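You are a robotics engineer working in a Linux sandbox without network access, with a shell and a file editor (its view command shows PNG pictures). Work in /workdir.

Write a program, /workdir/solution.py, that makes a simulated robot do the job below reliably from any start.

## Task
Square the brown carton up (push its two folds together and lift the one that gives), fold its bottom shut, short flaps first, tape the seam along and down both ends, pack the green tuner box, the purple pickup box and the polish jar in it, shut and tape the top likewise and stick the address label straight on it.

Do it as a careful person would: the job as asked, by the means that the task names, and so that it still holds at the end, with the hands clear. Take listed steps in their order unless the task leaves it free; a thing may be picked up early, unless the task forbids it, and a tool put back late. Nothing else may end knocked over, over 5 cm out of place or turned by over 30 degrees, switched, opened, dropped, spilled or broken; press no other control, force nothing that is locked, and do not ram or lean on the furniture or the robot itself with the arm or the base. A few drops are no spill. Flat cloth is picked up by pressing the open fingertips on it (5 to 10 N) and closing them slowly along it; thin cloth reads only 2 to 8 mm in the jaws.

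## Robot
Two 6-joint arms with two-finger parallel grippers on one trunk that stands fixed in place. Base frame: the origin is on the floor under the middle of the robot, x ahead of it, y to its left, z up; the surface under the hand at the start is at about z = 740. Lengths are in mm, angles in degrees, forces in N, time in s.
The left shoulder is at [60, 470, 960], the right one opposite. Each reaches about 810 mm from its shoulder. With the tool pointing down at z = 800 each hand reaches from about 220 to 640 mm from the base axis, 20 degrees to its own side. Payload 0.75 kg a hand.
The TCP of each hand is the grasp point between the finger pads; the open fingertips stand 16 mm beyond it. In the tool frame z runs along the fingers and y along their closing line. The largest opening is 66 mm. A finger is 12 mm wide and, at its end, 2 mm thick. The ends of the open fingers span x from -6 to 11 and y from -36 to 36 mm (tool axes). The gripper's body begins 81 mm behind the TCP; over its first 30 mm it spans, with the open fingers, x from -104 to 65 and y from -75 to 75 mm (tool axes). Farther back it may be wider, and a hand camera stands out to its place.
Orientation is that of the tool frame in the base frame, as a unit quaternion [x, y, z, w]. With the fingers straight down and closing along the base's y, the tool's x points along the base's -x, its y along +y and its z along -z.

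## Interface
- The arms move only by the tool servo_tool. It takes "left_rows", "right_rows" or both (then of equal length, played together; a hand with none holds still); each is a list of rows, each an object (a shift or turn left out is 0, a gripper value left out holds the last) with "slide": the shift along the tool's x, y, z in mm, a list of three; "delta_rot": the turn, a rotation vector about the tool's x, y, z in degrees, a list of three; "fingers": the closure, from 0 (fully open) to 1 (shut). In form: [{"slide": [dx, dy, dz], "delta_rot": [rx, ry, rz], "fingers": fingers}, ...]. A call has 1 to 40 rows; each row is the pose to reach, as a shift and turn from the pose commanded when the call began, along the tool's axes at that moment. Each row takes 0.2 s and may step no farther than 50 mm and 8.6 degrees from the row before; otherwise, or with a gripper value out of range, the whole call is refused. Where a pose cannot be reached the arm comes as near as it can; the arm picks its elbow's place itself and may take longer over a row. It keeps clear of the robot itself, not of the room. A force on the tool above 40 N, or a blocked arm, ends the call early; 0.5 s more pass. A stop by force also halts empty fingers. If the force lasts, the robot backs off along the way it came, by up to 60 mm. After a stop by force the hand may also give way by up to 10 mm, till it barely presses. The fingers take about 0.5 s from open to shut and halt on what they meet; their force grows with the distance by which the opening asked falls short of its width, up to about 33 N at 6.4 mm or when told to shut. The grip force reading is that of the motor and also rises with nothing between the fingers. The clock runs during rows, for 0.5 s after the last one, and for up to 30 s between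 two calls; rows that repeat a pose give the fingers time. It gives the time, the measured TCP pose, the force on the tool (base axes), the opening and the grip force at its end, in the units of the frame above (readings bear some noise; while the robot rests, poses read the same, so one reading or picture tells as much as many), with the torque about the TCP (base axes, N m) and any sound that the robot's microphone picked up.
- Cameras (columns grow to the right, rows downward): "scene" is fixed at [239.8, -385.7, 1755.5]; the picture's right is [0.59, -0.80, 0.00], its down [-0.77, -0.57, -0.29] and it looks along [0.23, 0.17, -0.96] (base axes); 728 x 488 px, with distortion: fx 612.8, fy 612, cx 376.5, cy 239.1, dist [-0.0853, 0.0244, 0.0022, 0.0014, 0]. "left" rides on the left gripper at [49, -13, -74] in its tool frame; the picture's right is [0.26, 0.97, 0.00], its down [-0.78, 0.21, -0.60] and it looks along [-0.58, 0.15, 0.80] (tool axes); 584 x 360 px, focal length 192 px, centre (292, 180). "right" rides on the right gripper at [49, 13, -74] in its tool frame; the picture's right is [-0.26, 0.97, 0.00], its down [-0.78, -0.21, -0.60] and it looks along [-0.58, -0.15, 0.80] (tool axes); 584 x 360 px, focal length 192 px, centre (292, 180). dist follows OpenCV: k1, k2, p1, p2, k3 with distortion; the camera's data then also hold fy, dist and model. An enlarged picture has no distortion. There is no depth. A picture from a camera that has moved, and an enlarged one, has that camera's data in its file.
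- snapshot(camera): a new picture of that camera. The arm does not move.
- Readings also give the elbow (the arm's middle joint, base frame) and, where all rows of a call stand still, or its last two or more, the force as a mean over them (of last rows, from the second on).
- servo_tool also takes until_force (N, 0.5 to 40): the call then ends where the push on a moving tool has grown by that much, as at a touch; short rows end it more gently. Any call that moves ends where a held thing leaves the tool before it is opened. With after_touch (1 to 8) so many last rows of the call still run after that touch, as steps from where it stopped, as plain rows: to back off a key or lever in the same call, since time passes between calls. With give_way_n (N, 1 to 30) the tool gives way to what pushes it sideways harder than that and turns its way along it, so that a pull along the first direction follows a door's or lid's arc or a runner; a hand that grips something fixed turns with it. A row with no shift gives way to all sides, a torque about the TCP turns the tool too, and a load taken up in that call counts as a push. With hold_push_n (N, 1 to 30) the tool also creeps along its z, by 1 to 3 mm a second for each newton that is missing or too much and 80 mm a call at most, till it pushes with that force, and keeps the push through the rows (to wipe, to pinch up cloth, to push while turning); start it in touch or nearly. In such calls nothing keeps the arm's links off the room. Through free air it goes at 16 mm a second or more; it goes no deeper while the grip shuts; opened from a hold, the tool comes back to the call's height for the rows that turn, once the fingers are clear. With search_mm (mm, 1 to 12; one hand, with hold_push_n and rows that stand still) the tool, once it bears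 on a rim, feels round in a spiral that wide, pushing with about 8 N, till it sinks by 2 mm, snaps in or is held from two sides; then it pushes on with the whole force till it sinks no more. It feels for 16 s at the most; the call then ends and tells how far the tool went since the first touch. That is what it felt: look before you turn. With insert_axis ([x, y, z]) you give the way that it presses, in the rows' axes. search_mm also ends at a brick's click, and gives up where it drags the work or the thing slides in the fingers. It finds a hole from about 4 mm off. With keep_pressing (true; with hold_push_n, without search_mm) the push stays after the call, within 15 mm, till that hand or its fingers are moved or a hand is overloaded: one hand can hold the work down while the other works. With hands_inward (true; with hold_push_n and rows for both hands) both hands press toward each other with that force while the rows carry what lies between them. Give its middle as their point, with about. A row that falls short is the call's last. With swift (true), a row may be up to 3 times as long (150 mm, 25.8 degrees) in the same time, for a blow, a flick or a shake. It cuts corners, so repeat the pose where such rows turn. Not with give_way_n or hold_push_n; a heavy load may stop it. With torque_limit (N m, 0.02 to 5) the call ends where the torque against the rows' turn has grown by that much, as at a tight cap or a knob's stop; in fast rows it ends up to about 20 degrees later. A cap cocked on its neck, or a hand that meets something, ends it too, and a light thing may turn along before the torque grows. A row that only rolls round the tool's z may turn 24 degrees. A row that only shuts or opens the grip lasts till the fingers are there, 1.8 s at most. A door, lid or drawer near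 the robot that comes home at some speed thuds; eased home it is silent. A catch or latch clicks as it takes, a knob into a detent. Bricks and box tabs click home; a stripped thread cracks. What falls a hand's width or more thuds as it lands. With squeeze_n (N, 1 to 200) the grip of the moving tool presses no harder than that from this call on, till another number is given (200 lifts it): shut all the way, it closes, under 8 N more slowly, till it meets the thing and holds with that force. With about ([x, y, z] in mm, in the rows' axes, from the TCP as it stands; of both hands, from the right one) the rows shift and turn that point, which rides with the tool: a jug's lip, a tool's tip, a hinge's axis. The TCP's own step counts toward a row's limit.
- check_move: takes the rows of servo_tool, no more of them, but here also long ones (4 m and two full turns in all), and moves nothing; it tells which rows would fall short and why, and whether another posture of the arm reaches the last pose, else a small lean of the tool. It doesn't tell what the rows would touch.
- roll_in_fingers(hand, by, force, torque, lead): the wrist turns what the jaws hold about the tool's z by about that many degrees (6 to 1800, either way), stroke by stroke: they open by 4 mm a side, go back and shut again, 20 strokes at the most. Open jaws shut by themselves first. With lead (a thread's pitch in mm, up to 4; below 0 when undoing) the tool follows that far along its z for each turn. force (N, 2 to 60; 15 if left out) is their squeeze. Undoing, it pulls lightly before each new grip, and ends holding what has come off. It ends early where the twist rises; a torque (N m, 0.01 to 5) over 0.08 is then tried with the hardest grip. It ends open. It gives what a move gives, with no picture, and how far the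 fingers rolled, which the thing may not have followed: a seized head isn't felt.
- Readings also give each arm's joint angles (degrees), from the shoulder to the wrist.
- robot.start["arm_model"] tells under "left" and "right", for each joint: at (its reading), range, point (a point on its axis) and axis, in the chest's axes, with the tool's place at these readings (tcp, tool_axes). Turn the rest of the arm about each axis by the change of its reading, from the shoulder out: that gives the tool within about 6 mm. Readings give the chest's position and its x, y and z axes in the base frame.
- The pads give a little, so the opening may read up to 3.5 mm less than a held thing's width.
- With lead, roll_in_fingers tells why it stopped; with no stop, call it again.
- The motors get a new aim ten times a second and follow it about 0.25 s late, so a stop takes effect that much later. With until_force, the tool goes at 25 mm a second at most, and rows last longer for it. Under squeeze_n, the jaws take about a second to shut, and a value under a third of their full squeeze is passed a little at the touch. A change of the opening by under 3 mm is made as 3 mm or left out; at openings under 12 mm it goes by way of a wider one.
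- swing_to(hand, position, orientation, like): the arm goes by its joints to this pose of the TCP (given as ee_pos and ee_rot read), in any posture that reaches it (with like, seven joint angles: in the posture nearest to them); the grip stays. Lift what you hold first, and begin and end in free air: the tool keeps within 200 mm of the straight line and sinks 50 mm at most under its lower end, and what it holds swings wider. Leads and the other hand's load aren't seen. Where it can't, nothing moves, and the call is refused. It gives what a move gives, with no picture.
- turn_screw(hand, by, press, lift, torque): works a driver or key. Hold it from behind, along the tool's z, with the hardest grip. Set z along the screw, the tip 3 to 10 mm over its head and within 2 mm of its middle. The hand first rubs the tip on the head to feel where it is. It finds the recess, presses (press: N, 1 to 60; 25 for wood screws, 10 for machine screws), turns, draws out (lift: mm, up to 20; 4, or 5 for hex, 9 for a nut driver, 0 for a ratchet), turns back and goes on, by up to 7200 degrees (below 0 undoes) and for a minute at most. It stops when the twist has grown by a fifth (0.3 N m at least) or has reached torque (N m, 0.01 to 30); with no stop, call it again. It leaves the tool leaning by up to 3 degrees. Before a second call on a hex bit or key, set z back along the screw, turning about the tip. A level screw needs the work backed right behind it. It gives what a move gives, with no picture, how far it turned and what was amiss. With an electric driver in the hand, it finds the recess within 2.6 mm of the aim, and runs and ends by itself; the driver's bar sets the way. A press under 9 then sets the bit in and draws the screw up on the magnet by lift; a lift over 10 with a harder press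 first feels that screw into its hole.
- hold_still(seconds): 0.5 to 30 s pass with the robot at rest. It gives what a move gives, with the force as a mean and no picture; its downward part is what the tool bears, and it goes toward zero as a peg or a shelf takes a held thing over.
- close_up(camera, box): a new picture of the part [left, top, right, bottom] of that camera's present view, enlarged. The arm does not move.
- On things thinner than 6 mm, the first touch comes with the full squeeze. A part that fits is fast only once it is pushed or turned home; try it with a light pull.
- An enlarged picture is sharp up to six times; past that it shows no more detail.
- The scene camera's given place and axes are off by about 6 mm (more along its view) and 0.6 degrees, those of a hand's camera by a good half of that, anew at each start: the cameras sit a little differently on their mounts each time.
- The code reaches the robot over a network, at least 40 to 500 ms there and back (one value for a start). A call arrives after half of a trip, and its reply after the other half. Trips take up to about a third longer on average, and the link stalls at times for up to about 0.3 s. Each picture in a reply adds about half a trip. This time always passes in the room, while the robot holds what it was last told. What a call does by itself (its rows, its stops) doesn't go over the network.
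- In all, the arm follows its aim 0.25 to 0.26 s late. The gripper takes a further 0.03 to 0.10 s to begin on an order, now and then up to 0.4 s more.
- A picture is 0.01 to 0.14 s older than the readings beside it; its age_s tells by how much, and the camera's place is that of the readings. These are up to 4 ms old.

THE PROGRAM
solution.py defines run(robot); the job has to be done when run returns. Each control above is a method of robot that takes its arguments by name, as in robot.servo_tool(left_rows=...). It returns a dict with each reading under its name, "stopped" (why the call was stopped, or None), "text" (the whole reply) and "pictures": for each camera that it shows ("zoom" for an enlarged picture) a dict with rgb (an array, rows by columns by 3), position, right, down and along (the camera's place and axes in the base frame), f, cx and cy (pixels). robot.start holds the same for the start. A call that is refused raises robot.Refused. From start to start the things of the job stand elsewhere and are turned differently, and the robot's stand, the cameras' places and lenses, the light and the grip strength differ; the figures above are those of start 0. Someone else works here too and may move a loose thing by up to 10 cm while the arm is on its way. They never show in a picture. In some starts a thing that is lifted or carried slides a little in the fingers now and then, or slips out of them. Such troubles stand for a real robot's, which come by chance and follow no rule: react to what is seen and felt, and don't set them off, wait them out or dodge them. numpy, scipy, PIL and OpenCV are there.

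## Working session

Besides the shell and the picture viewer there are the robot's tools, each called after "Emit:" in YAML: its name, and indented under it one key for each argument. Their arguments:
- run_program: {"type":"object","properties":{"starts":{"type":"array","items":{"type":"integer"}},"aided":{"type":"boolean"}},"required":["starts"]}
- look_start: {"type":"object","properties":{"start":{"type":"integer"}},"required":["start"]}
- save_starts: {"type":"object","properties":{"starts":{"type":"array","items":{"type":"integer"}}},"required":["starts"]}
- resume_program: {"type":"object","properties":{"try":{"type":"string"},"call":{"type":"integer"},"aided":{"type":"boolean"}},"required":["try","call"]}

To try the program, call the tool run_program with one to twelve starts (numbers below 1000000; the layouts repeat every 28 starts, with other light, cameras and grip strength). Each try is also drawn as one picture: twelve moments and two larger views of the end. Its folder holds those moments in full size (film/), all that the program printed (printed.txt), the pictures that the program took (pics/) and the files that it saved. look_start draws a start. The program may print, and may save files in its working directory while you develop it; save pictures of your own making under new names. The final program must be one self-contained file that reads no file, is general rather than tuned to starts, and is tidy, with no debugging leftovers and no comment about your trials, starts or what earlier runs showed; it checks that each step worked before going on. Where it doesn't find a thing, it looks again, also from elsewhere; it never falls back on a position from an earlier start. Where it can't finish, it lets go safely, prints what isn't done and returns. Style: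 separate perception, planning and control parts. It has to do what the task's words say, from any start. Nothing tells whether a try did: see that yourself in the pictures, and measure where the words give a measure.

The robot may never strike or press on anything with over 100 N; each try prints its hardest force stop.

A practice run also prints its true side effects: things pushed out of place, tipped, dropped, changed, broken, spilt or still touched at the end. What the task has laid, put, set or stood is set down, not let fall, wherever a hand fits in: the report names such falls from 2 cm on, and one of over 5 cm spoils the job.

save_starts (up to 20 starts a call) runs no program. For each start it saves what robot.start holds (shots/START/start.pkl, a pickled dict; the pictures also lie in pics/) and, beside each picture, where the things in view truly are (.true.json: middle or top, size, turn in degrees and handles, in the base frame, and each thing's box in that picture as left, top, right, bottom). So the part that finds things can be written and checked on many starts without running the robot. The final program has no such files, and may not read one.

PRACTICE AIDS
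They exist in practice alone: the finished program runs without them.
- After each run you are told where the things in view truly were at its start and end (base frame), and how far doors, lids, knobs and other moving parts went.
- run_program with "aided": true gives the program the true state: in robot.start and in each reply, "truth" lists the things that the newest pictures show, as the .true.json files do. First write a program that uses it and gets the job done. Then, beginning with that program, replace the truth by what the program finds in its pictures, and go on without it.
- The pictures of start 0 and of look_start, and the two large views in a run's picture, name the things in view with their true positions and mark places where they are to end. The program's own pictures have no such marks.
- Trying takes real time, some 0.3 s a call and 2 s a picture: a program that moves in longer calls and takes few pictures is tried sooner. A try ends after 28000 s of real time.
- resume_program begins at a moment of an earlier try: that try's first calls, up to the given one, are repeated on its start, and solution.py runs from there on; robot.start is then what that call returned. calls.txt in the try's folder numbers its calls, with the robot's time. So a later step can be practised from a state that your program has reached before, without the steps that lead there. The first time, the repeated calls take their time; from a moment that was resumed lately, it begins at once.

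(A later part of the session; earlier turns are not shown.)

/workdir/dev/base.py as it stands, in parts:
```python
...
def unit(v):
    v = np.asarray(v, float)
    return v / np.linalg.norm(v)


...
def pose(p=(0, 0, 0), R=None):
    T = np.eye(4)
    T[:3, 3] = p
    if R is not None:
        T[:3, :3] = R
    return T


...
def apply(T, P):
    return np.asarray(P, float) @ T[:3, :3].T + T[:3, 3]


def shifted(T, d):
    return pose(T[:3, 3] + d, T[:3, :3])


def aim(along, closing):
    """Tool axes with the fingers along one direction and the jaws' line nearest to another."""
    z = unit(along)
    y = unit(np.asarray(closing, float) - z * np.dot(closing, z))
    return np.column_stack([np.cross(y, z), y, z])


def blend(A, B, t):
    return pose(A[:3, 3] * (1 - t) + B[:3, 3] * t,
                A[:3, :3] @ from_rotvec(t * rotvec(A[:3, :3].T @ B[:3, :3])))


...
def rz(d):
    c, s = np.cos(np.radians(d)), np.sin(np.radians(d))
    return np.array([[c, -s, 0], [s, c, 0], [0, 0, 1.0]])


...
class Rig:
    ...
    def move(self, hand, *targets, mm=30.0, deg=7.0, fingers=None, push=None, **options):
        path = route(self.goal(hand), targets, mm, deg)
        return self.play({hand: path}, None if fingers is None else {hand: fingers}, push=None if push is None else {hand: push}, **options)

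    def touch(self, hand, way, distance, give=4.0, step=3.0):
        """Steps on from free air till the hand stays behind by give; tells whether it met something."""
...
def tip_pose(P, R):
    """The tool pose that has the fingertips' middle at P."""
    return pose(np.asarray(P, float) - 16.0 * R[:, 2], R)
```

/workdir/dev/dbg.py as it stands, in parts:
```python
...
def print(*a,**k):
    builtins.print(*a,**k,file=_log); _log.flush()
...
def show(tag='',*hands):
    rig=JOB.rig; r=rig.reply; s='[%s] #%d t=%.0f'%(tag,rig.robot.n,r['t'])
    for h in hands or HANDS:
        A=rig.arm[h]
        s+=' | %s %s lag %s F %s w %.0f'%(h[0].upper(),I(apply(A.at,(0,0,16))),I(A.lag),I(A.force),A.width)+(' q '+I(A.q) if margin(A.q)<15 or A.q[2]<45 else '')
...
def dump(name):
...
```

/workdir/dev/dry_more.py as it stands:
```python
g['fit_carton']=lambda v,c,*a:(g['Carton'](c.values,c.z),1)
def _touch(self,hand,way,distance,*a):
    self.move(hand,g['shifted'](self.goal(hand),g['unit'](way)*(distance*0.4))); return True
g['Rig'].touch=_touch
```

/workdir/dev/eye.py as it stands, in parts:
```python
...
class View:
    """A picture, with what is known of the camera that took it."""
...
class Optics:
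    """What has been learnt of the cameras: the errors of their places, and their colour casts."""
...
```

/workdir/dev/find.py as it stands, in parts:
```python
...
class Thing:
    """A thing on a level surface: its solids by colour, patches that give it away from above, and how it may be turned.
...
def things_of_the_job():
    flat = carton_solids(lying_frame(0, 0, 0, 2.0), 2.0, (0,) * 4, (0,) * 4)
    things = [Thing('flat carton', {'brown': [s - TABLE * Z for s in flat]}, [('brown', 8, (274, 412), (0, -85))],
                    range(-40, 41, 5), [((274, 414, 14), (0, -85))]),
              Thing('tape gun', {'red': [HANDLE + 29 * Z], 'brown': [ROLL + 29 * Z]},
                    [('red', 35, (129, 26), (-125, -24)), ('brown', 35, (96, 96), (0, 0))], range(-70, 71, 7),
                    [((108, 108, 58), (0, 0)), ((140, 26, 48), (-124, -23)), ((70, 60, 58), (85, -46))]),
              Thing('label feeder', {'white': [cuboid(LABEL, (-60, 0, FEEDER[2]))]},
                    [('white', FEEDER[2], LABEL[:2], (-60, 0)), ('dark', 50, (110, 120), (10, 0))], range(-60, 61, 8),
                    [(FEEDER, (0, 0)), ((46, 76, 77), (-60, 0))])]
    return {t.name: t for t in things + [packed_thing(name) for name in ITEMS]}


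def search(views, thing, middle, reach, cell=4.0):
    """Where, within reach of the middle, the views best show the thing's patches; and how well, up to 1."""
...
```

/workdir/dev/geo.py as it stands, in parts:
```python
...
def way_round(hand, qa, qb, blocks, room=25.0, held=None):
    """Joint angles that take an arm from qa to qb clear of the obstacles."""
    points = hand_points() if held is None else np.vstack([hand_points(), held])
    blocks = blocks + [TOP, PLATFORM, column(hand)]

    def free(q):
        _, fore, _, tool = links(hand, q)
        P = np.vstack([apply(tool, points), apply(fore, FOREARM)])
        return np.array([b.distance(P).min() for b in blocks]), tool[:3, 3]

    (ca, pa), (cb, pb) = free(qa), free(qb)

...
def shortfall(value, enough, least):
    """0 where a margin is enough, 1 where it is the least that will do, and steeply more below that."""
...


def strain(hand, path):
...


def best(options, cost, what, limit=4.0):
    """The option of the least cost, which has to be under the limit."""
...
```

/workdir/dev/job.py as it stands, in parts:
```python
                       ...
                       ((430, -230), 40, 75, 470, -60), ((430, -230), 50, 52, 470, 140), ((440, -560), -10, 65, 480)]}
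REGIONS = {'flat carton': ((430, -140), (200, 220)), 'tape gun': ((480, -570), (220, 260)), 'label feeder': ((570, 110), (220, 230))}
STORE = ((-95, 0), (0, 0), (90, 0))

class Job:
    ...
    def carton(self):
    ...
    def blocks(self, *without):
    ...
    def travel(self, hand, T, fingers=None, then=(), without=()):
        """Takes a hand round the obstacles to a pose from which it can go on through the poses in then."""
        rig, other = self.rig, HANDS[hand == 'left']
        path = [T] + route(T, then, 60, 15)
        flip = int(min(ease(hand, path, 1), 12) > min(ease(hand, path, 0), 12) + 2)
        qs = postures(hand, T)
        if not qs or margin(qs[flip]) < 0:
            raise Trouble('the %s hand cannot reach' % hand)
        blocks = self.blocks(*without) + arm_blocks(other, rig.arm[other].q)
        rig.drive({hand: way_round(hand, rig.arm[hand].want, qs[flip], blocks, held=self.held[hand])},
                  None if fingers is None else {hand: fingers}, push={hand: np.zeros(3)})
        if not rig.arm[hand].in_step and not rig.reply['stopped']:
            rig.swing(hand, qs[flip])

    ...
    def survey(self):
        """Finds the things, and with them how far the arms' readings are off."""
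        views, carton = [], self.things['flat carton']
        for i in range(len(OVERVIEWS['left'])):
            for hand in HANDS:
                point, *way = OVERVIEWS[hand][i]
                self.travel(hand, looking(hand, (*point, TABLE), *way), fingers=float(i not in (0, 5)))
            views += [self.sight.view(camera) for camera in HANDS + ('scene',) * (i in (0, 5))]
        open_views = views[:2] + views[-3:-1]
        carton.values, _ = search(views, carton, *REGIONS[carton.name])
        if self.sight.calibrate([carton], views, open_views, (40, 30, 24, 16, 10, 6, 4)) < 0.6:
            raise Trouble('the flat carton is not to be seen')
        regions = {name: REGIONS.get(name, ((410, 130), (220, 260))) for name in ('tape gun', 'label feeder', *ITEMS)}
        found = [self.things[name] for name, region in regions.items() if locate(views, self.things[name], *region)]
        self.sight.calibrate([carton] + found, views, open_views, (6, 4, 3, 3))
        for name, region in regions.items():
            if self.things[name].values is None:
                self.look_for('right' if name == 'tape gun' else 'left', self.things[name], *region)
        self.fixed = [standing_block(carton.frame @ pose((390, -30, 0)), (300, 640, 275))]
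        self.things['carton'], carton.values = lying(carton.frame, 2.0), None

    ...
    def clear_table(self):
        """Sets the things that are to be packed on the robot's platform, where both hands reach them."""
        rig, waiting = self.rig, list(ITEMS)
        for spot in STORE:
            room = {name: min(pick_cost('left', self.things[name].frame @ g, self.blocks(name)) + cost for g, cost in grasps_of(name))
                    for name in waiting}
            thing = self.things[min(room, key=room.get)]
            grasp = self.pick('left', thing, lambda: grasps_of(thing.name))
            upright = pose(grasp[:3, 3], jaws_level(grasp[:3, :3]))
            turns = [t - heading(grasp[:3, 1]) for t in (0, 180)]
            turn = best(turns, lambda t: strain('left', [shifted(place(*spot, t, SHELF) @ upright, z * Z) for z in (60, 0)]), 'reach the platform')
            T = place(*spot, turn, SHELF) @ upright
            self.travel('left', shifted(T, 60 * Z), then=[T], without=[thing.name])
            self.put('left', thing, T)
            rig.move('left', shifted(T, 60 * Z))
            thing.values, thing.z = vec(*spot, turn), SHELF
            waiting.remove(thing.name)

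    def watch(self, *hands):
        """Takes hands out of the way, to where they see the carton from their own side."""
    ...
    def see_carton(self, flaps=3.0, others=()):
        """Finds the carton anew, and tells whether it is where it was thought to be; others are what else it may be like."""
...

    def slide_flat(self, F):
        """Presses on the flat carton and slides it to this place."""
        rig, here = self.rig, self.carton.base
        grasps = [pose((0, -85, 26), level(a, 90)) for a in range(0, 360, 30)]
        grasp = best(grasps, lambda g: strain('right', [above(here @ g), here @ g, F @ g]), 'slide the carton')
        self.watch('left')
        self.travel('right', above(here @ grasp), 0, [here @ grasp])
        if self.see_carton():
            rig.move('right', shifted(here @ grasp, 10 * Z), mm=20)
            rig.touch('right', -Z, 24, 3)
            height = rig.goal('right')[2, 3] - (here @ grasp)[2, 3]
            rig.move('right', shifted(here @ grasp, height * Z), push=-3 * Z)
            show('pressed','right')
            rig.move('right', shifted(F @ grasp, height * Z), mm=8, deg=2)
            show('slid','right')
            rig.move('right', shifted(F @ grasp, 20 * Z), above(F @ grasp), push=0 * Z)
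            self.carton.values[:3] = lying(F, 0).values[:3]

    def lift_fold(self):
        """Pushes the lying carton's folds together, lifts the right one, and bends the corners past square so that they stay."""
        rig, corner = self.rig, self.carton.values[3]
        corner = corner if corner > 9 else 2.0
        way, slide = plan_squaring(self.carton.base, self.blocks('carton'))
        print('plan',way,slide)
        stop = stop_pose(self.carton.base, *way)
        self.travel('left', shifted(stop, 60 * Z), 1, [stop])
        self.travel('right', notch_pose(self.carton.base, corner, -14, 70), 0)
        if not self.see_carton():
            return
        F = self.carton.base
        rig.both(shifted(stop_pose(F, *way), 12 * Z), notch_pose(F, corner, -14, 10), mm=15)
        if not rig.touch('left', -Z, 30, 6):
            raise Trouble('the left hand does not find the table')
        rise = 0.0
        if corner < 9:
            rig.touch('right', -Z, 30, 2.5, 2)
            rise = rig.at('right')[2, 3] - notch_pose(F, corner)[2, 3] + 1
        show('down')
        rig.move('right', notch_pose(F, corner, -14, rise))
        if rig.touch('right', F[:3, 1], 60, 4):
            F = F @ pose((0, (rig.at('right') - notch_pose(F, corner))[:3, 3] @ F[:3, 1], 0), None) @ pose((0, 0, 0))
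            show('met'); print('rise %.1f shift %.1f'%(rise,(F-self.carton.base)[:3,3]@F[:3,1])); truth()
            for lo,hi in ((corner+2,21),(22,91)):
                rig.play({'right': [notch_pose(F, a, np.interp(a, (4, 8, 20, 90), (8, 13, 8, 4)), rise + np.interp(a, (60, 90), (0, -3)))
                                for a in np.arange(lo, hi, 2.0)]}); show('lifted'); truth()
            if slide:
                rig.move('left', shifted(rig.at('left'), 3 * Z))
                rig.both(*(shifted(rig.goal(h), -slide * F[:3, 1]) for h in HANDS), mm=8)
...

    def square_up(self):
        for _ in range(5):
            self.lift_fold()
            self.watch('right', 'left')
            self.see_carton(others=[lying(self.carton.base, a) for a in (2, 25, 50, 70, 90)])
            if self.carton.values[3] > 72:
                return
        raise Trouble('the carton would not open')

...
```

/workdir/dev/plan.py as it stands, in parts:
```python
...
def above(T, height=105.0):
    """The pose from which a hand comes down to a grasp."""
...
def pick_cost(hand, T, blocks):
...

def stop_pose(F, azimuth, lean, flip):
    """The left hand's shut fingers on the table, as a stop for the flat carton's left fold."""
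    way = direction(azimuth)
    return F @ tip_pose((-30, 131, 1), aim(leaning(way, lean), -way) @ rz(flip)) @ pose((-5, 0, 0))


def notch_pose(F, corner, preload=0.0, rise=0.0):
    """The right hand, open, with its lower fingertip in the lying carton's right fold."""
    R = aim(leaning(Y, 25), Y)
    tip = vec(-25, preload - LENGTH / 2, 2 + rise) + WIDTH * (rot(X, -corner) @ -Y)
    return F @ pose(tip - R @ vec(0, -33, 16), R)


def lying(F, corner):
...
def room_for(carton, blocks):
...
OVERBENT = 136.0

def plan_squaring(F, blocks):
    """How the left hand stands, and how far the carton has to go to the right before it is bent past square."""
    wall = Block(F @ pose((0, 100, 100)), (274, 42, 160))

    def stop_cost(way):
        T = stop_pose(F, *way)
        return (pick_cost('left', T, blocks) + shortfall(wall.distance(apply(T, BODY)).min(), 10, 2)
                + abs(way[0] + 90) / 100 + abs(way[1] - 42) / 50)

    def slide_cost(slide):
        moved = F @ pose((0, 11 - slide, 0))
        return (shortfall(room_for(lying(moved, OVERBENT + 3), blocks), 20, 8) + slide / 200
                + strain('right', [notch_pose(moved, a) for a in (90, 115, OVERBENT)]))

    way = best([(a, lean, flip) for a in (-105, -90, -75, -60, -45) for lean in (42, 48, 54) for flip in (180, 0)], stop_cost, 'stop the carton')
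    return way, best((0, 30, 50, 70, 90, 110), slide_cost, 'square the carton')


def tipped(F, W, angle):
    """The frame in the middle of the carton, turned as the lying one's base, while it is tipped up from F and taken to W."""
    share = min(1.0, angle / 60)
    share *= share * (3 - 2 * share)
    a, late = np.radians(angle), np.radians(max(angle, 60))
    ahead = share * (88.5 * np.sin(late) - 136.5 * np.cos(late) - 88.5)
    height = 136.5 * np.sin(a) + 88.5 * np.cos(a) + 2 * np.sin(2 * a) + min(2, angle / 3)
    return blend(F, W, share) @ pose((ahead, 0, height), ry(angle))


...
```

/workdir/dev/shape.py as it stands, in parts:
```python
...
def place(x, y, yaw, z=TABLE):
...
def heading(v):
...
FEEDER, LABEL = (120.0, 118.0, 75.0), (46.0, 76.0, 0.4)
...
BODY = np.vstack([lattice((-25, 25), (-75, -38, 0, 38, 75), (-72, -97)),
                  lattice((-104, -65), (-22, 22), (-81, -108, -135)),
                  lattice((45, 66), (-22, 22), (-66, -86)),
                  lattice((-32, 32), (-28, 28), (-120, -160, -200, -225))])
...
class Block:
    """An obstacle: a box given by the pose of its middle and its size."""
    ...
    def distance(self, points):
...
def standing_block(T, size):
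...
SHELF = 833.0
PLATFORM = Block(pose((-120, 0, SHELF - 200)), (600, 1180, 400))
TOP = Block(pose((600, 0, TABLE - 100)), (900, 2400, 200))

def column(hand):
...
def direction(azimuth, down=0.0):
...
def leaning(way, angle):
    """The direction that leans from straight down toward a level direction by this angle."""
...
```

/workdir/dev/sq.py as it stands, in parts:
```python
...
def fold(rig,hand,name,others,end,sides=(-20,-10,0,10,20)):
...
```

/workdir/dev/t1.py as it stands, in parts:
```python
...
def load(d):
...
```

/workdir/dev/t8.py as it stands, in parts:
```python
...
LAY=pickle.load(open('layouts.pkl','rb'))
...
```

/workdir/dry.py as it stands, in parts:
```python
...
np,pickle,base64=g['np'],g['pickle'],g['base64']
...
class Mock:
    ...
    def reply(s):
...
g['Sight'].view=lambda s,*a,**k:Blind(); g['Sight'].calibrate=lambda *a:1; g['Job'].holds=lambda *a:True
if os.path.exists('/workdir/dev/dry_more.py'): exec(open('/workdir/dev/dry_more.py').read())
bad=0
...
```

View /workdir/tmp/m.jpg

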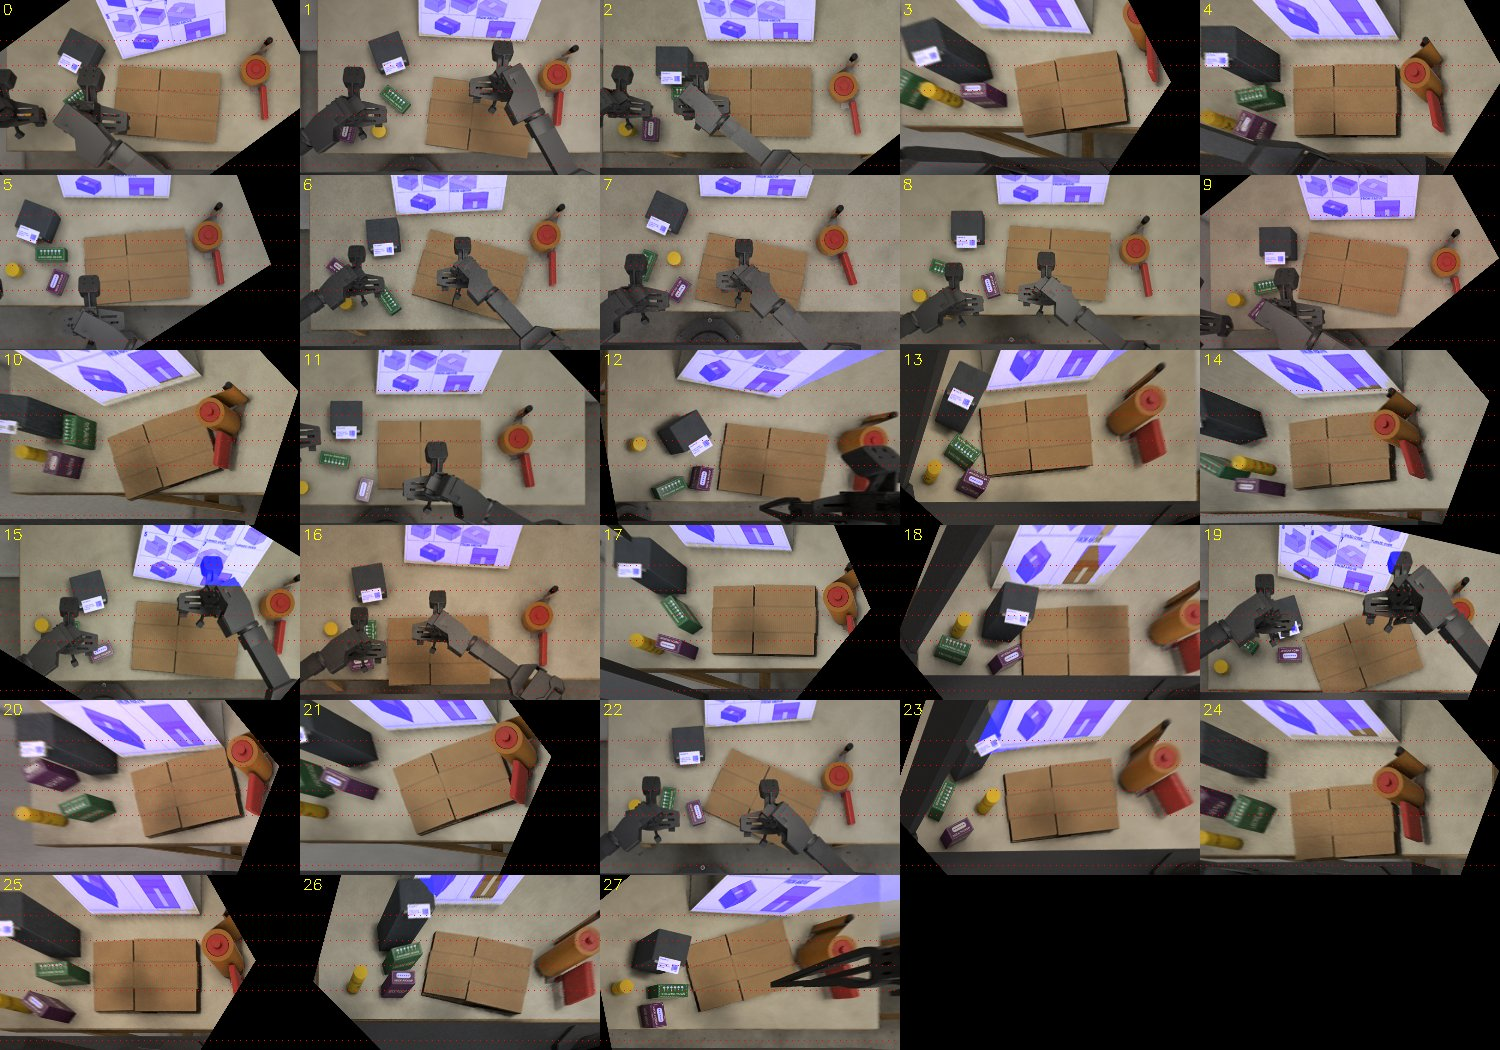

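```bash
cd /workdir; python3 - <<'E'
import re
def sub(f,a,b,n=1):
    s=open(f).read(); assert s.count(a)>=1,(f,a); open(f,'w').write(s.replace(a,b) if n==0 else s.replace(a,b,n))
sub('dev/find.py',"""                    [(FEEDER, (0, 0)), ((46, 76, 77), (-60, 0))])]""","""                    [(FEEDER, (0, 0)), ((46, 76, 77), (-60, 0))]),
              Thing('leaflet', {}, [('white', 0, (30, 380), (15, 0))], range(-18, 19, 3), [((250, 430, 280), (125, 0))])]""")
sub('dev/job.py',"""'label feeder': ((570, 110), (220, 230))}
STORE = ((-95, 0), (0, 0), (90, 0))""","""'label feeder': ((570, 110), (220, 230)),
           'leaflet': ((690, -170), (150, 220))}
STORE = ((10, -82), (10, 0), (10, 82))""")
sub('dev/job.py',"""        self.fixed = [standing_block(carton.frame @ pose((390, -30, 0)), (300, 640, 275))]
""","""        self.fixed, leaflet = [], self.things['leaflet']
        values, quality = search(views, leaflet, *REGIONS[leaflet.name])
        leaflet.values = values if quality > 0.15 else None
        print('leaflet',values,quality)
""")
sub('dev/job.py',"turns = [t - heading(grasp[:3, 1]) for t in (0, 180)]","turns = [t - heading(grasp[:3, 1]) for t in (90, 270)]")
sub('dev/job.py',"""turn = best(turns, lambda t: strain('left', [shifted(place(*spot, t, SHELF) @ upright, z * Z) for z in (60, 0)]), 'reach the platform')""",
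"""turn = best(turns, lambda t: pick_cost('left', place(*spot, t, SHELF) @ upright, [POST]), 'reach the platform')""")
sub('dev/job.py',"""        if not rig.arm[hand].in_step and not rig.reply['stopped']:
""","""        if not rig.reply['stopped'] and not (rig.arm[hand].in_step and np.linalg.norm(rig.arm[hand].lag) < 14):
""")
sub('dev/shape.py',"TOP = Block(","POST = Block(pose((-250, 0, 1200)), (240, 240, 800))\nTOP = Block(")
sub('dev/geo.py',"blocks + [TOP, PLATFORM, column(hand)]","blocks + [TOP, PLATFORM, POST, column(hand)]")
s=open('dev/plan.py').read()
a=s.index('def stop_pose'); b=s.index('def notch_pose')
s=s[:a]+'''def stop_pose(F, azimuth, flip):
    """The left hand's shut fingers on the table, as a stop for the flat carton's left fold."""
    way = direction(azimuth)
    return F @ tip_pose((-30, 131, 1), aim(leaning(way, 42), -way) @ rz(flip)) @ pose((-5, 0, 0))


'''+s[b:]
a=s.index('def plan_squaring'); b=s.index('def tipped')
s=s[:a]+'''STOPS = [(azimuth, flip) for azimuth in (-105, -90, -75, -60) for flip in (180, 0)]


def stop_cost(F, way, blocks):
    T = stop_pose(F, *way)
    wall = Block(F @ pose((0, 100, 100)), (274, 42, 160))
    return pick_cost('left', T, blocks) + shortfall(wall.distance(apply(T, BODY)).min(), 10, 2) + abs(way[0] + 90) / 100


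def overbend_cost(F, slide, blocks):
    moved = F @ pose((0, 11 - slide, 0))
    return (shortfall(room_for(lying(moved, OVERBENT + 3), blocks), 20, 8) + 0.3 * (slide > 0) + slide / 300
            + strain('right', [notch_pose(moved, a) for a in (90, 115, OVERBENT)]))


def plan_squaring(F, blocks):
    """How the left hand stands, and how far the carton has to go to the right before it is bent past square."""
    return (best(STOPS, lambda way: stop_cost(F, way, blocks), 'stop the carton'),
            best((0, 30, 50, 70, 90, 110), lambda slide: overbend_cost(F, slide, blocks), 'square the carton'))


def plan_flat(here, blocks):
    """The place to which the flat carton is best slid, so that the hands have room to square it and stand it up."""
    room = room_for(lying(here, 2), blocks)

    def cost(F):
        on_the_way = min(room_for(lying(blend(here, F, t), 2), blocks) for t in (0.33, 0.67))
        return (shortfall(on_the_way, min(room, 20), min(room, 20) - 10) + shortfall(room_for(lying(F, 2), blocks), 35, 12)
                + min(stop_cost(F, way, blocks) for way in STOPS) + pick_cost('right', notch_pose(F, 2, -25), blocks)
                + min(overbend_cost(F, slide, blocks) for slide in (0, 50, 90))
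                + shortfall(F[0, 3], 470, 420) + abs(heading(F[:, 0])) / 60 + 0.3 * (F is not here))

    return best([here] + [place(x, y, turn) for x in (415, 435, 455, 475) for y in range(-260, -110, 20) for turn in (-10, 0, 10)],
                cost, 'find room for the carton', 8)


'''+s[b:]
open('dev/plan.py','w').write(s)
sub('dev/job.py',"""    def slide_flat(self, F):
        \"\"\"Presses on the flat carton and slides it to this place.\"\"\"
        rig, here = self.rig, self.carton.base
""","""    def slide_flat(self):
        \"\"\"Presses on the flat carton and slides it to where there is room; tells whether it was there already.\"\"\"
        rig, here = self.rig, self.carton.base
        F = plan_flat(here, self.blocks('carton'))
        print('plan flat',F[:2,3],'%.0f'%heading(F[:,0]))
        if F is here:
            return True
""")
sub('dev/job.py',"""            show('pressed','right')
            rig.move('right', shifted(F @ grasp, height * Z), mm=8, deg=2)
            show('slid','right')
            rig.move('right', shifted(F @ grasp, 20 * Z), above(F @ grasp), push=0 * Z)
            self.carton.values[:3] = lying(F, 0).values[:3]
""","""            rig.move('right', shifted(F @ grasp, height * Z), mm=8, deg=2)
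            rig.move('right', shifted(F @ grasp, height * Z), push=-3 * Z + 2.5 * unit((F - here)[:3, 3] + 1e-6))
            rig.move('right', shifted(F @ grasp, 20 * Z), above(F @ grasp), push=0 * Z)
            self.carton.values[:3] = lying(F, 0).values[:3]
            self.watch('right')
            return self.see_carton()
        return False
""")
sub('dev/job.py',"""    def square_up(self):
        for _ in range(5):
            self.lift_fold()
""","""    def square_up(self):
        for _ in range(6):
            if self.carton.values[3] < 12 and not self.slide_flat():
                continue
            self.lift_fold()
""")
sub('dev/job.py',"corner, -14","corner, -24",0)
sub('dev/job.py',"rig.touch('right', F[:3, 1], 60, 4)","rig.touch('right', F[:3, 1], 72, 4)")
E
cat >> dev/t8.py <<'E'
import json
FOOT={}
for L in range(28):
    D=pickle.load(open('/workdir/shots/%d/start.pkl'%L,'rb'))
    v=View('scene',D['pictures']['scene'],None,Optics())
    val,q=search([v],things_of_the_job()['leaflet'],*REGIONS['leaflet']); print(L,val,'%.2f'%q,end='; '); LAY[L]['leaflet']=val
pickle.dump(LAY,open('layouts.pkl','wb'))
E
./mk.py survey,clear_table,square_up,stand_up; python3 dev/t8.py; echo; ./dry.py all
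```

```text
0 [ 686. -322.   15.] 0.45; 1 [ 714. -322.    0.] 0.41; 2 [ 706. -262.    0.] 0.46; 3 [ 742. -158.    0.] 0.43; 4 [ 710. -186.    0.] 0.45; 5 [778. -38.   0.] 0.49; 6 [ 714. -170.    0.] 0.47; 7 [ 778. -190.    0.] 0.52; 8 [ 750. -182.    0.] 0.47; 9 [ 686. -222.    0.] 0.51; 10 [ 718. -190.   18.] 0.31; 11 [694. -98.   0.] 0.46; 12 [ 718. -110.  -12.] 0.34; 13 [ 726. -138.    6.] 0.40; 14 [ 706. -154.    6.] 0.31; 15 [ 634. -322.   -6.] 0.43; 16 [ 706. -254.    0.] 0.42; 17 [ 770. -166.    0.] 0.42; 18 [630. -74.   0.] 0.24; 19 [ 618. -150.   -9.] 0.30; 20 [ 662. -282.    9.] 0.36; 21 [758. -94.   0.] 0.42; 22 [ 770. -210.    3.] 0.41; 23 [ 674. -102.    9.] 0.44; 24 [ 738. -138.    6.] 0.30; 25 [ 710. -130.    0.] 0.42; 26 [ 746. -326.    0.] 0.27; 27 [ 710. -162.    0.] 0.48; 
dry ok 0 t=226 cpu 6 plan flat [ 441. -182.] -5 plan (-75, 0) 50 plan (360, -230, 40) (1, 50, 28, 0)
FAILED square_up Trouble('the left hand cannot reach')
1 ["FAILED square_up #69 Trouble('the left hand cannot reach') play:265 < both:322 < lift_fold:1438 < square_up:1451 < run:1594\n"] plan flat [ 455. -200.] 0 plan (-75, 0) 90
dry ok 2 t=256 cpu 7 plan flat [ 435. -160.] 10 plan (-90, 0) 90 plan (360, -230, 40) (1, 50, 28, 0)
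FAILED square_up Trouble('the left hand cannot reach')
3 ["FAILED square_up #61 Trouble('the left hand cannot reach') play:265 < both:322 < lift_fold:1438 < square_up:1451 < run:1594\n"] plan flat [ 454. -214.] 8 plan (-90, 180) 70
dry ok 4 t=244 cpu 7 plan flat [ 435. -180.] 0 plan (-90, 0) 0 plan (360, -230, 40) (1, 50, 28, 0)
dry ok 5 t=217 cpu 7 plan flat [491. -70.] 5 plan (-90, 0) 0 plan (390, -170, 40) (1, 50, 5, 0)
dry ok 6 t=251 cpu 6 plan flat [ 455. -180.] 10 plan (-90, 0) 90 plan (390, -170, 40) (1, 50, 5, 0)
dry ok 7 t=233 cpu 6 plan flat [ 455. -120.] 10 plan (-90, 0) 0 plan (360, -230, 40) (1, 50, 28, 0)
dry ok 8 t=234 cpu 6 plan flat [ 455. -180.] 0 plan (-90, 0) 0 plan (390, -170, 40) (1, 50, 12, 0)
dry ok 9 t=251 cpu 6 plan flat [ 415. -180.] 0 plan (-75, 0) 50 plan (360, -230, 40) (1, 50, 28, 0)
dry ok 10 t=255 cpu 6 plan flat [ 475. -120.] 0 plan (-90, 0) 0 plan (390, -170, 40) (1, 50, 5, 0)
dry ok 11 t=219 cpu 6 plan flat [445. -15.] 0 plan (-90, 180) 70 plan (350, -230, 20) (-1, 50, 28, 0)
dry ok 12 t=250 cpu 7 plan flat [ 455. -200.] 10 plan (-90, 180) 50 plan (360, -230, 40) (1, 50, 28, 0)
dry ok 13 t=238 cpu 6 plan flat [ 435. -120.] 10 plan (-90, 0) 0 plan (360, -230, 40) (1, 50, 28, 0)
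dry ok 14 t=232 cpu 6 plan flat [ 475. -120.] 0 plan (-90, 0) 0 plan (390, -170, 40) (1, 50, 5, 0)
FAILED square_up Trouble('the left hand cannot reach')
15 ["FAILED square_up #70 Trouble('the left hand cannot reach') play:265 < both:322 < lift_fold:1438 < square_up:1451 < run:1594\n"] plan flat [ 455. -220.] 0 plan (-90, 180) 50
dry ok 16 t=243 cpu 6 plan flat [ 475. -120.] 10 plan (-90, 0) 90 plan (390, -170, 40) (1, 50, 5, 0)
dry ok 17 t=217 cpu 6 plan flat [ 484. -185.] -1 plan (-75, 0) 50 plan (390, -170, 40) (1, 50, 5, 0)
FAILED square_up Trouble('no way to find room for the carton')
18 ["FAILED square_up #49 Trouble('no way to find room for the carton') best:1008 < plan_flat:1107 < slide_flat:1388 < square_up:1449 < run:1594\n"]
FAILED square_up Trouble('no way to find room for the carton')
19 ["FAILED square_up #47 Trouble('no way to find room for the carton') best:1008 < plan_flat:1107 < slide_flat:1388 < square_up:1449 < run:1594\n"]
FAILED square_up Trouble('the left hand cannot reach')
20 ["FAILED square_up #69 Trouble('the left hand cannot reach') play:265 < both:322 < lift_fold:1438 < square_up:1451 < run:1594\n"] plan flat [ 455. -220.] 0 plan (-90, 180) 90
dry ok 21 t=247 cpu 6 plan flat [ 455. -180.] 0 plan (-90, 0) 0 plan (390, -170, 40) (1, 50, 12, 0)
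dry ok 22 t=235 cpu 6 plan flat [ 455. -120.] 0 plan (-90, 0) 0 plan (390, -170, 40) (1, 50, 5, 0)
dry ok 23 t=235 cpu 6 plan flat [ 455. -200.] 0 plan (-90, 0) 0 plan (390, -170, 40) (1, 50, 12, 0)
dry ok 24 t=241 cpu 6 plan flat [ 455. -120.] -10 plan (-90, 0) 0 plan (360, -230, 40) (1, 50, 20, 0)
dry ok 25 t=244 cpu 6 plan flat [ 435. -160.] 0 plan (-90, 0) 0 plan (360, -230, 40) (1, 50, 28, 0)
dry ok 26 t=241 cpu 6 plan flat [ 435. -220.] 10 plan (-90, 180) 0 plan (360, -230, 40) (1, 50, 28, 0)
dry ok 27 t=236 cpu 6 plan flat [ 475. -140.] 10 plan (-90, 0) 0 plan (390, -170, 40) (1, 50, 5, 0)
```

```bash
cd /workdir; cat > dev/ed.py <<'E'
def sub(f,a,b,n=1):
    f='/workdir/dev/'+f+'.py'; s=open(f).read(); assert s.count(a)>=1,(f,a); open(f,'w').write(s.replace(a,b) if n==0 else s.replace(a,b,n))
def cut(f,a,b,new):
    f='/workdir/dev/'+f+'.py'; s=open(f).read(); i=s.index(a); j=len(s) if b is None else s.index(b,i); open(f,'w').write(s[:i]+new+s[j:])
def add(f,new):
    open('/workdir/dev/'+f+'.py','a').write(new)
E
python3 - <<'E'
exec(open('/workdir/dev/ed.py').read())
sub('find',"[((250, 430, 280), (125, 0))]","[((250, 430, 280), (115, 0))]")
cut('plan','def overbend_cost','def tipped','''def overbend_cost(F, slide, blocks):
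    moved = F @ pose((0, 11 - slide, 0))
    return (shortfall(room_for(lying(moved, OVERBENT + 3), blocks), 20, 6) + 0.3 * (slide > 0) + slide / 300
            + strain('right', [notch_pose(moved, a) for a in (90, 115, OVERBENT)]))


def squarings(F, blocks):
    """Ways to square the carton, with their costs: how the left hand stands, and how far both hands then slide it to the right."""
    stops = {way: stop_cost(F, way, blocks) for way in STOPS}
    slides = {slide: overbend_cost(F, slide, blocks) for slide in (0, 25, 50, 75, 100)}
    return {(way, slide): a + b + strain('left', [stop_pose(F @ pose((0, -slide - 8, 0)), *way)])
            for way, a in stops.items() for slide, b in slides.items() if a + b < 20}


def plan_flat(here, blocks):
    """The place to which the flat carton is best slid, so that the hands have room to square it and stand it up."""
    room = min(room_for(lying(here, 2), blocks), 20)

    def cost(F):
        on_the_way = min(room_for(lying(blend(here, F, t), 2), blocks) for t in (0.33, 0.67))
        total = (shortfall(on_the_way, room, room - 10) + shortfall(room_for(lying(F, 2), blocks), 30, 10)
                 + pick_cost('right', notch_pose(F, 2, -25), blocks) + shortfall(F[0, 3], 470, 400) + abs(heading(F[:, 0])) / 60)
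        return total + 0.4 * (F is not here) + (min(squarings(F, blocks).values(), default=20) if total < 8 else 20)

    return best([here] + [place(x, y, turn) for x in range(335, 480, 20) for y in range(-280, -110, 20) for turn in (-10, 0, 10, 20)],
                cost, 'find room for the carton', 12)


''')
sub('job',"""        way, slide = plan_squaring(self.carton.base, self.blocks('carton'))
        print('plan',way,slide)""","""        ways = squarings(self.carton.base, self.blocks('carton'))
        way, slide = best(ways, ways.get, 'square the carton', 12)
        print('plan',way,slide,'%.1f'%ways[way,slide])""")
E
./mk.py survey,clear_table,square_up,stand_up; ./dry.py all 2>&1 | cut -c1-170
```

```text
dry ok 0 t=245 cpu 12 plan flat [ 415. -140.] 10 plan (-90, 0) 0 0.2 plan (360, -230, 40) (1, 50, 28, 0)
dry ok 1 t=234 cpu 12 plan flat [ 415. -220.] 10 plan (-90, 0) 0 0.1 plan (360, -230, 40) (1, 50, 28, 0)
dry ok 2 t=253 cpu 11 plan flat [ 435. -220.] 0 plan (-75, 0) 0 0.8 plan (360, -230, 40) (1, 50, 28, 0)
dry ok 3 t=234 cpu 12 plan flat [ 435. -240.] 0 plan (-75, 0) 0 1.2 plan (360, -230, 40) (1, 50, 28, 0)
dry ok 4 t=244 cpu 10 plan flat [ 415. -160.] 0 plan (-90, 0) 0 0.4 plan (360, -230, 40) (1, 50, 28, 0)
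dry ok 5 t=217 cpu 9 plan flat [491. -70.] 5 plan (-90, 0) 0 0.0 plan (390, -170, 40) (1, 50, 5, 0)
dry ok 6 t=245 cpu 12 plan flat [ 435. -180.] 20 plan (-105, 0) 0 0.5 plan (360, -230, 40) (1, 50, 28, 0)
dry ok 7 t=233 cpu 9 plan flat [ 455. -120.] 10 plan (-90, 0) 0 0.0 plan (360, -230, 40) (1, 50, 28, 0)
dry ok 8 t=232 cpu 11 plan flat [ 455. -120.] 10 plan (-90, 0) 0 0.0 plan (360, -230, 40) (1, 50, 28, 0)
dry ok 9 t=251 cpu 9 plan flat [ 415. -180.] 0 plan (-75, 0) 50 1.0 plan (360, -230, 40) (1, 50, 28, 0)
dry ok 10 t=255 cpu 8 plan flat [ 475. -120.] 0 plan (-90, 0) 0 0.1 plan (390, -170, 40) (1, 50, 5, 0)
dry ok 11 t=219 cpu 5 plan flat [445. -15.] 0 plan (-90, 180) 75 0.7 plan (350, -230, 20) (-1, 50, 28, 0)
dry ok 12 t=237 cpu 12 plan flat [ 455. -240.] 20 plan (-90, 180) 0 0.9 plan (360, -230, 40) (1, 50, 28, 0)
dry ok 13 t=238 cpu 8 plan flat [ 435. -120.] 10 plan (-90, 0) 0 0.0 plan (360, -230, 40) (1, 50, 28, 0)
dry ok 14 t=232 cpu 9 plan flat [ 475. -120.] 0 plan (-90, 0) 0 0.0 plan (390, -170, 40) (1, 50, 5, 0)
dry ok 15 t=222 cpu 12 plan flat [ 414. -246.] -6 plan (-75, 0) 0 1.0 plan (360, -230, 40) (1, 50, 28, 0)
dry ok 16 t=243 cpu 6 plan flat [ 475. -120.] 10 plan (-90, 0) 75 1.1 plan (390, -230, 40) (1, 50, 12, 0)
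dry ok 17 t=236 cpu 13 plan flat [ 435. -180.] 10 plan (-90, 0) 0 0.1 plan (360, -230, 40) (1, 50, 28, 0)
dry ok 18 t=257 cpu 9 plan flat [ 335. -260.] 0 plan (-90, 180) 50 1.7 plan (360, -230, 40) (1, 50, 28, 0)
dry ok 19 t=240 cpu 8 plan flat [ 335. -220.] 10 plan (-105, 0) 50 1.2 plan (360, -230, 40) (1, 50, 28, 0)
dry ok 20 t=244 cpu 12 plan flat [ 415. -240.] 20 plan (-105, 180) 0 0.5 plan (360, -230, 40) (1, 50, 28, 0)
dry ok 21 t=245 cpu 13 plan flat [ 455. -160.] 10 plan (-90, 0) 0 0.0 plan (360, -230, 40) (1, 50, 28, 0)
dry ok 22 t=235 cpu 11 plan flat [ 455. -120.] 0 plan (-90, 0) 0 0.0 plan (390, -170, 40) (1, 50, 5, 0)
dry ok 23 t=233 cpu 11 plan flat [ 435. -200.] 0 plan (-90, 0) 0 0.3 plan (360, -230, 40) (1, 50, 28, 0)
dry ok 24 t=239 cpu 9 plan flat [ 435. -120.] -10 plan (-90, 0) 0 0.1 plan (390, -170, 40) (1, 50, 12, 0)
dry ok 25 t=244 cpu 10 plan flat [ 435. -160.] 0 plan (-90, 0) 0 0.2 plan (360, -230, 40) (1, 50, 28, 0)
dry ok 26 t=239 cpu 14 plan flat [ 435. -200.] 10 plan (-90, 0) 0 0.2 plan (360, -230, 40) (1, 50, 28, 0)
dry ok 27 t=236 cpu 12 plan flat [ 455. -140.] 0 plan (-90, 0) 0 0.1 plan (390, -170, 40) (1, 50, 5, 0)
```

```bash
cd /workdir; ./mk.py survey,clear_table,square_up,stand_up,x_short x; ./dry.py 4 16 18 | cut -c1-250
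```

```text
dry ok 4 t=287 cpu 11 plan flat [ 415. -160.] 0 plan (-90, 0) 0 0.4 plan (360, -230, 40) (1, 50, 28, 0) plan left right (-10, 0, 180) plan right right (0, 0, 0)
dry ok 16 t=286 cpu 8 plan flat [ 475. -120.] 10 plan (-90, 0) 75 1.1 plan (390, -230, 40) (1, 50, 12, 0) plan left right (-10, 0, 180) plan right right (0, 0, 0)
dry ok 18 t=299 cpu 11 plan flat [ 335. -260.] 0 plan (-90, 180) 50 1.7 plan (360, -230, 40) (1, 50, 28, 0) plan left right (-10, 0, 180) plan right right (0, 0, 0)
```

Emit:
run_program:
  starts: [32,44]
  aided: true

```text
start 32: the program ran to its end; ended at 729 s after 520 calls; force stops 8, the hardest at 40 N; side effects: pc pickup is still touched; pc tuners is still touched; pc polish is still touched; picture: runs/055_start32/film.png
truly, at the start (base frame, mm): brown carton middle [445.0, -115.0, 742.0], turned -90.0 degrees; green tuner box middle [444.0, 108.0, 757.0], turned 102.0 degrees; brown carton inside top [400.0, -115.0, 828.0], turned -90.0 degrees; purple pickup box middle [332.0, 126.0, 759.0], turned 155.0 degrees; polish jar middle [353.0, 249.0, 761.0], turned -56.0 degrees; address label middle [516.0, 125.0, 815.0], turned -90.0 degrees; brown carton front bottom flap middle [351.0, -115.0, 742.0], turned to 0.0 degrees (shut 90.0, open 0.0); brown carton left bottom flap middle [355.0, -80.0, 749.0], turned to 0.0 degrees (shut 90.0, open 0.0); brown carton left wall middle [445.0, -80.0, 749.0], turned to 2.0 degrees (shut 90.0, open 0.0); brown carton back bottom flap middle [351.0, -285.0, 752.0], turned to 0.0 degrees (shut 90.0, open 0.0); brown carton back wall middle [445.0, -285.0, 752.0], turned to 178.0 degrees (shut 90.0, open 0.0); brown carton front top flap middle [539.0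, -115.0, 742.0], turned to 0.0 degrees (shut 90.0, open 0.0); brown carton left top flap middle [535.0, -80.0, 749.0], turned to 0.0 degrees (shut 90.0, open 0.0); brown carton back top flap middle [539.0, -285.0, 752.0], turned to 0.0 degrees (shut 90.0, open 0.0); label feeder middle [576.0, 125.0, 777.0], turned -90.0 degrees; leaflet middle [784.0, -200.0, 873.0], turned -90.0 degrees
truly, at the end (base frame, mm): green tuner box middle [-3.0, 83.0, 850.0], turned -1.0 degrees; brown carton inside top [395.0, 44.0, 829.0], turned -104.0 degrees; purple pickup box middle [3.0, -82.0, 852.0], turned -179.0 degrees; polish jar middle [6.0, 1.0, 854.0], turned -56.0 degrees; address label middle [546.0, 199.0, 815.0], turned -108.0 degrees; brown carton left bottom flap middle [360.0, 89.0, 749.0], turned to -1.0 degrees (shut 90.0, open 0.0); red tape gun middle [464.0, -541.0, 769.0], turned 10.0 degrees; brown carton left wall middle [447.0, 68.0, 749.0], turned to 2.0 degrees (shut 90.0, open 0.0); brown carton front bottom flap middle [347.0, 56.0, 743.0], turned to 1.1 degrees (shut 90.0, open 0.0); brown carton left top flap middle [534.0, 47.0, 750.0], turned to -1.1 degrees (shut 90.0, open 0.0); label feeder middle [603.0, 180.0, 777.0], turned -108.0 degrees; brown carton front top flap middle [530.0, 11.0, 743.0], turned to 1.0 degrees (shut 90.0, open 0.0); brown carton back bottom flap middle [307.0, -109.0, 752.0], turned to -0.2 degrees (shut 90.0, open 0.0)
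truly, parts that move: brown carton front bottom flap turns from 90 (shut) to 0 (open) degrees: 0 at the start, -0.1 to 1.1 on the way, 1.1 at the end; brown carton left bottom flap turns from 90 (shut) to 0 (open) degrees: 0 at the start, -1 to 0.4 on the way, -1 at the end; brown carton left wall turns from 90 (shut) to 0 (open) degrees: 2 at the start, 2 to 2.1 on the way, 2 at the end; brown carton back bottom flap turns from 90 (shut) to 0 (open) degrees: 0 at the start, -0.2 to 0.5 on the way, -0.2 at the end; brown carton back wall turns from 90 (shut) to 0 (open) degrees: 178 at the start, 177.9 to 178 on the way, 178 at the end; brown carton front top flap turns from 90 (shut) to 0 (open) degrees: 0 at the start, -2.2 to 1 on the way, 1 at the end; brown carton left top flap turns from 90 (shut) to 0 (open) degrees: 0 at the start, -1.1 to 2.5 on the way, -1.1 at the end; brown carton back top flap turns from 90 (shut) to 0 (open) degrees: 0 at the start, 0 to 0.6 on the way, 0.6 at the end
FAILED square_up Trouble('the carton would not open')

start 44: the program ran to its end; ended at 747 s after 500 calls; force stops 11, the hardest at 50 N; side effects: pc pickup is still touched; pc tuners is still touched; pc polish is still touched; picture: runs/055_start44/film.png
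truly, at the start (base frame, mm): brown carton middle [358.0, -65.0, 742.0], turned -89.0 degrees; green tuner box middle [417.0, 122.0, 757.0], turned 1.0 degrees; brown carton inside top [313.0, -65.0, 828.0], turned -89.0 degrees; purple pickup box middle [308.0, 157.0, 759.0], turned -82.0 degrees; polish jar middle [442.0, 275.0, 761.0], turned -12.0 degrees; address label middle [557.0, 112.0, 815.0], turned -81.0 degrees; brown carton left wall middle [357.0, -30.0, 749.0], turned to 2.0 degrees (shut 90.0, open 0.0); brown carton left bottom flap middle [267.0, -31.0, 749.0], turned to 0.0 degrees (shut 90.0, open 0.0); brown carton front bottom flap middle [264.0, -66.0, 742.0], turned to 0.0 degrees (shut 90.0, open 0.0); brown carton back wall middle [359.0, -235.0, 752.0], turned to 178.0 degrees (shut 90.0, open 0.0); brown carton left top flap middle [447.0, -29.0, 749.0], turned to 0.0 degrees (shut 90.0, open 0.0); brown carton front top flap middle [451.0, -64.0, 742.0], turned to 0.0 degrees (shut 90.0, open 0.0); brown carton back bottom flap middle [266.0, -236.0, 752.0], turned to 0.0 degrees (shut 90.0, open 0.0); brown carton back top flap middle [453.0, -234.0, 752.0], turned to 0.0 degrees (shut 90.0, open 0.0); label feeder middle [616.0, 122.0, 777.0], turned -81.0 degrees
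truly, at the end (base frame, mm): brown carton middle [314.0, -290.0, 876.0], turned -47.0 degrees; green tuner box middle [6.0, -79.0, 850.0], turned 0.0 degrees; brown carton inside top [378.0, -231.0, 921.0], turned -47.0 degrees; purple pickup box middle [3.0, 3.0, 852.0], turned 179.0 degrees; polish jar middle [7.0, 83.0, 854.0], turned -13.0 degrees; address label middle [574.0, 148.0, 815.0], turned -85.0 degrees; brown carton front bottom flap middle [314.0, -291.0, 970.0], turned to -1.4 degrees (shut 90.0, open 0.0); brown carton right bottom flap middle [442.0, -297.0, 950.0], turned to 52.0 degrees (shut 90.0, open 0.0); brown carton left bottom flap middle [314.0, -165.0, 958.0], turned to 36.9 degrees (shut 90.0, open 0.0); brown carton back bottom flap middle [448.0, -177.0, 970.0], turned to -1.4 degrees (shut 90.0, open 0.0); brown carton right wall middle [464.0, -323.0, 876.0], turned to 86.9 degrees (shut 90.0, open 0.0); brown carton left wall middle [297.0, -145.0, 876.0], turned to 86.9 degrees (shut 90.0, open 0.0); brown carton back wall middle [447.0, -178.0, 876.0], turned to 93.1 degrees (shut 90.0, open 0.0); red tape gun middle [446.0, -545.0, 769.0], turned -1.0 degrees; brown carton right top flap middle [464.0, -323.0, 787.0], turned to -0.0 degrees (shut 90.0, open 0.0); brown carton front top flap middle [315.0, -290.0, 783.0], turned to 0.6 degrees (shut 90.0, open 0.0)
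truly, parts that move: brown carton left wall turns from 90 (shut) to 0 (open) degrees: 2 at the start, 2 to 134.9 on the way, 86.9 at the end; brown carton left bottom flap turns from 90 (shut) to 0 (open) degrees: 0 at the start, -0.2 to 73.5 on the way, 36.9 at the end; brown carton front bottom flap turns from 90 (shut) to 0 (open) degrees: 0 at the start, -8.3 to 1.1 on the way, -1.4 at the end; brown carton back wall turns from 90 (shut) to 0 (open) degrees: 178 at the start, 45.1 to 178 on the way, 93.1 at the end; brown carton left top flap turns from 90 (shut) to 0 (open) degrees: 0 at the start, 0 to 0.6 on the way, 0.1 at the end; brown carton front top flap turns from 90 (shut) to 0 (open) degrees: 0 at the start, -2.9 to 4.1 on the way, 0.6 at the end; brown carton back bottom flap turns from 90 (shut) to 0 (open) degrees: 0 at the start, -2.2 to 0.4 on the way, -1.4 at the end; brown carton back top flap turns from 90 (shut) to 0 (open) degrees: 0 at the start, 0 to 5.1 on the way, 1.4 at the end
```

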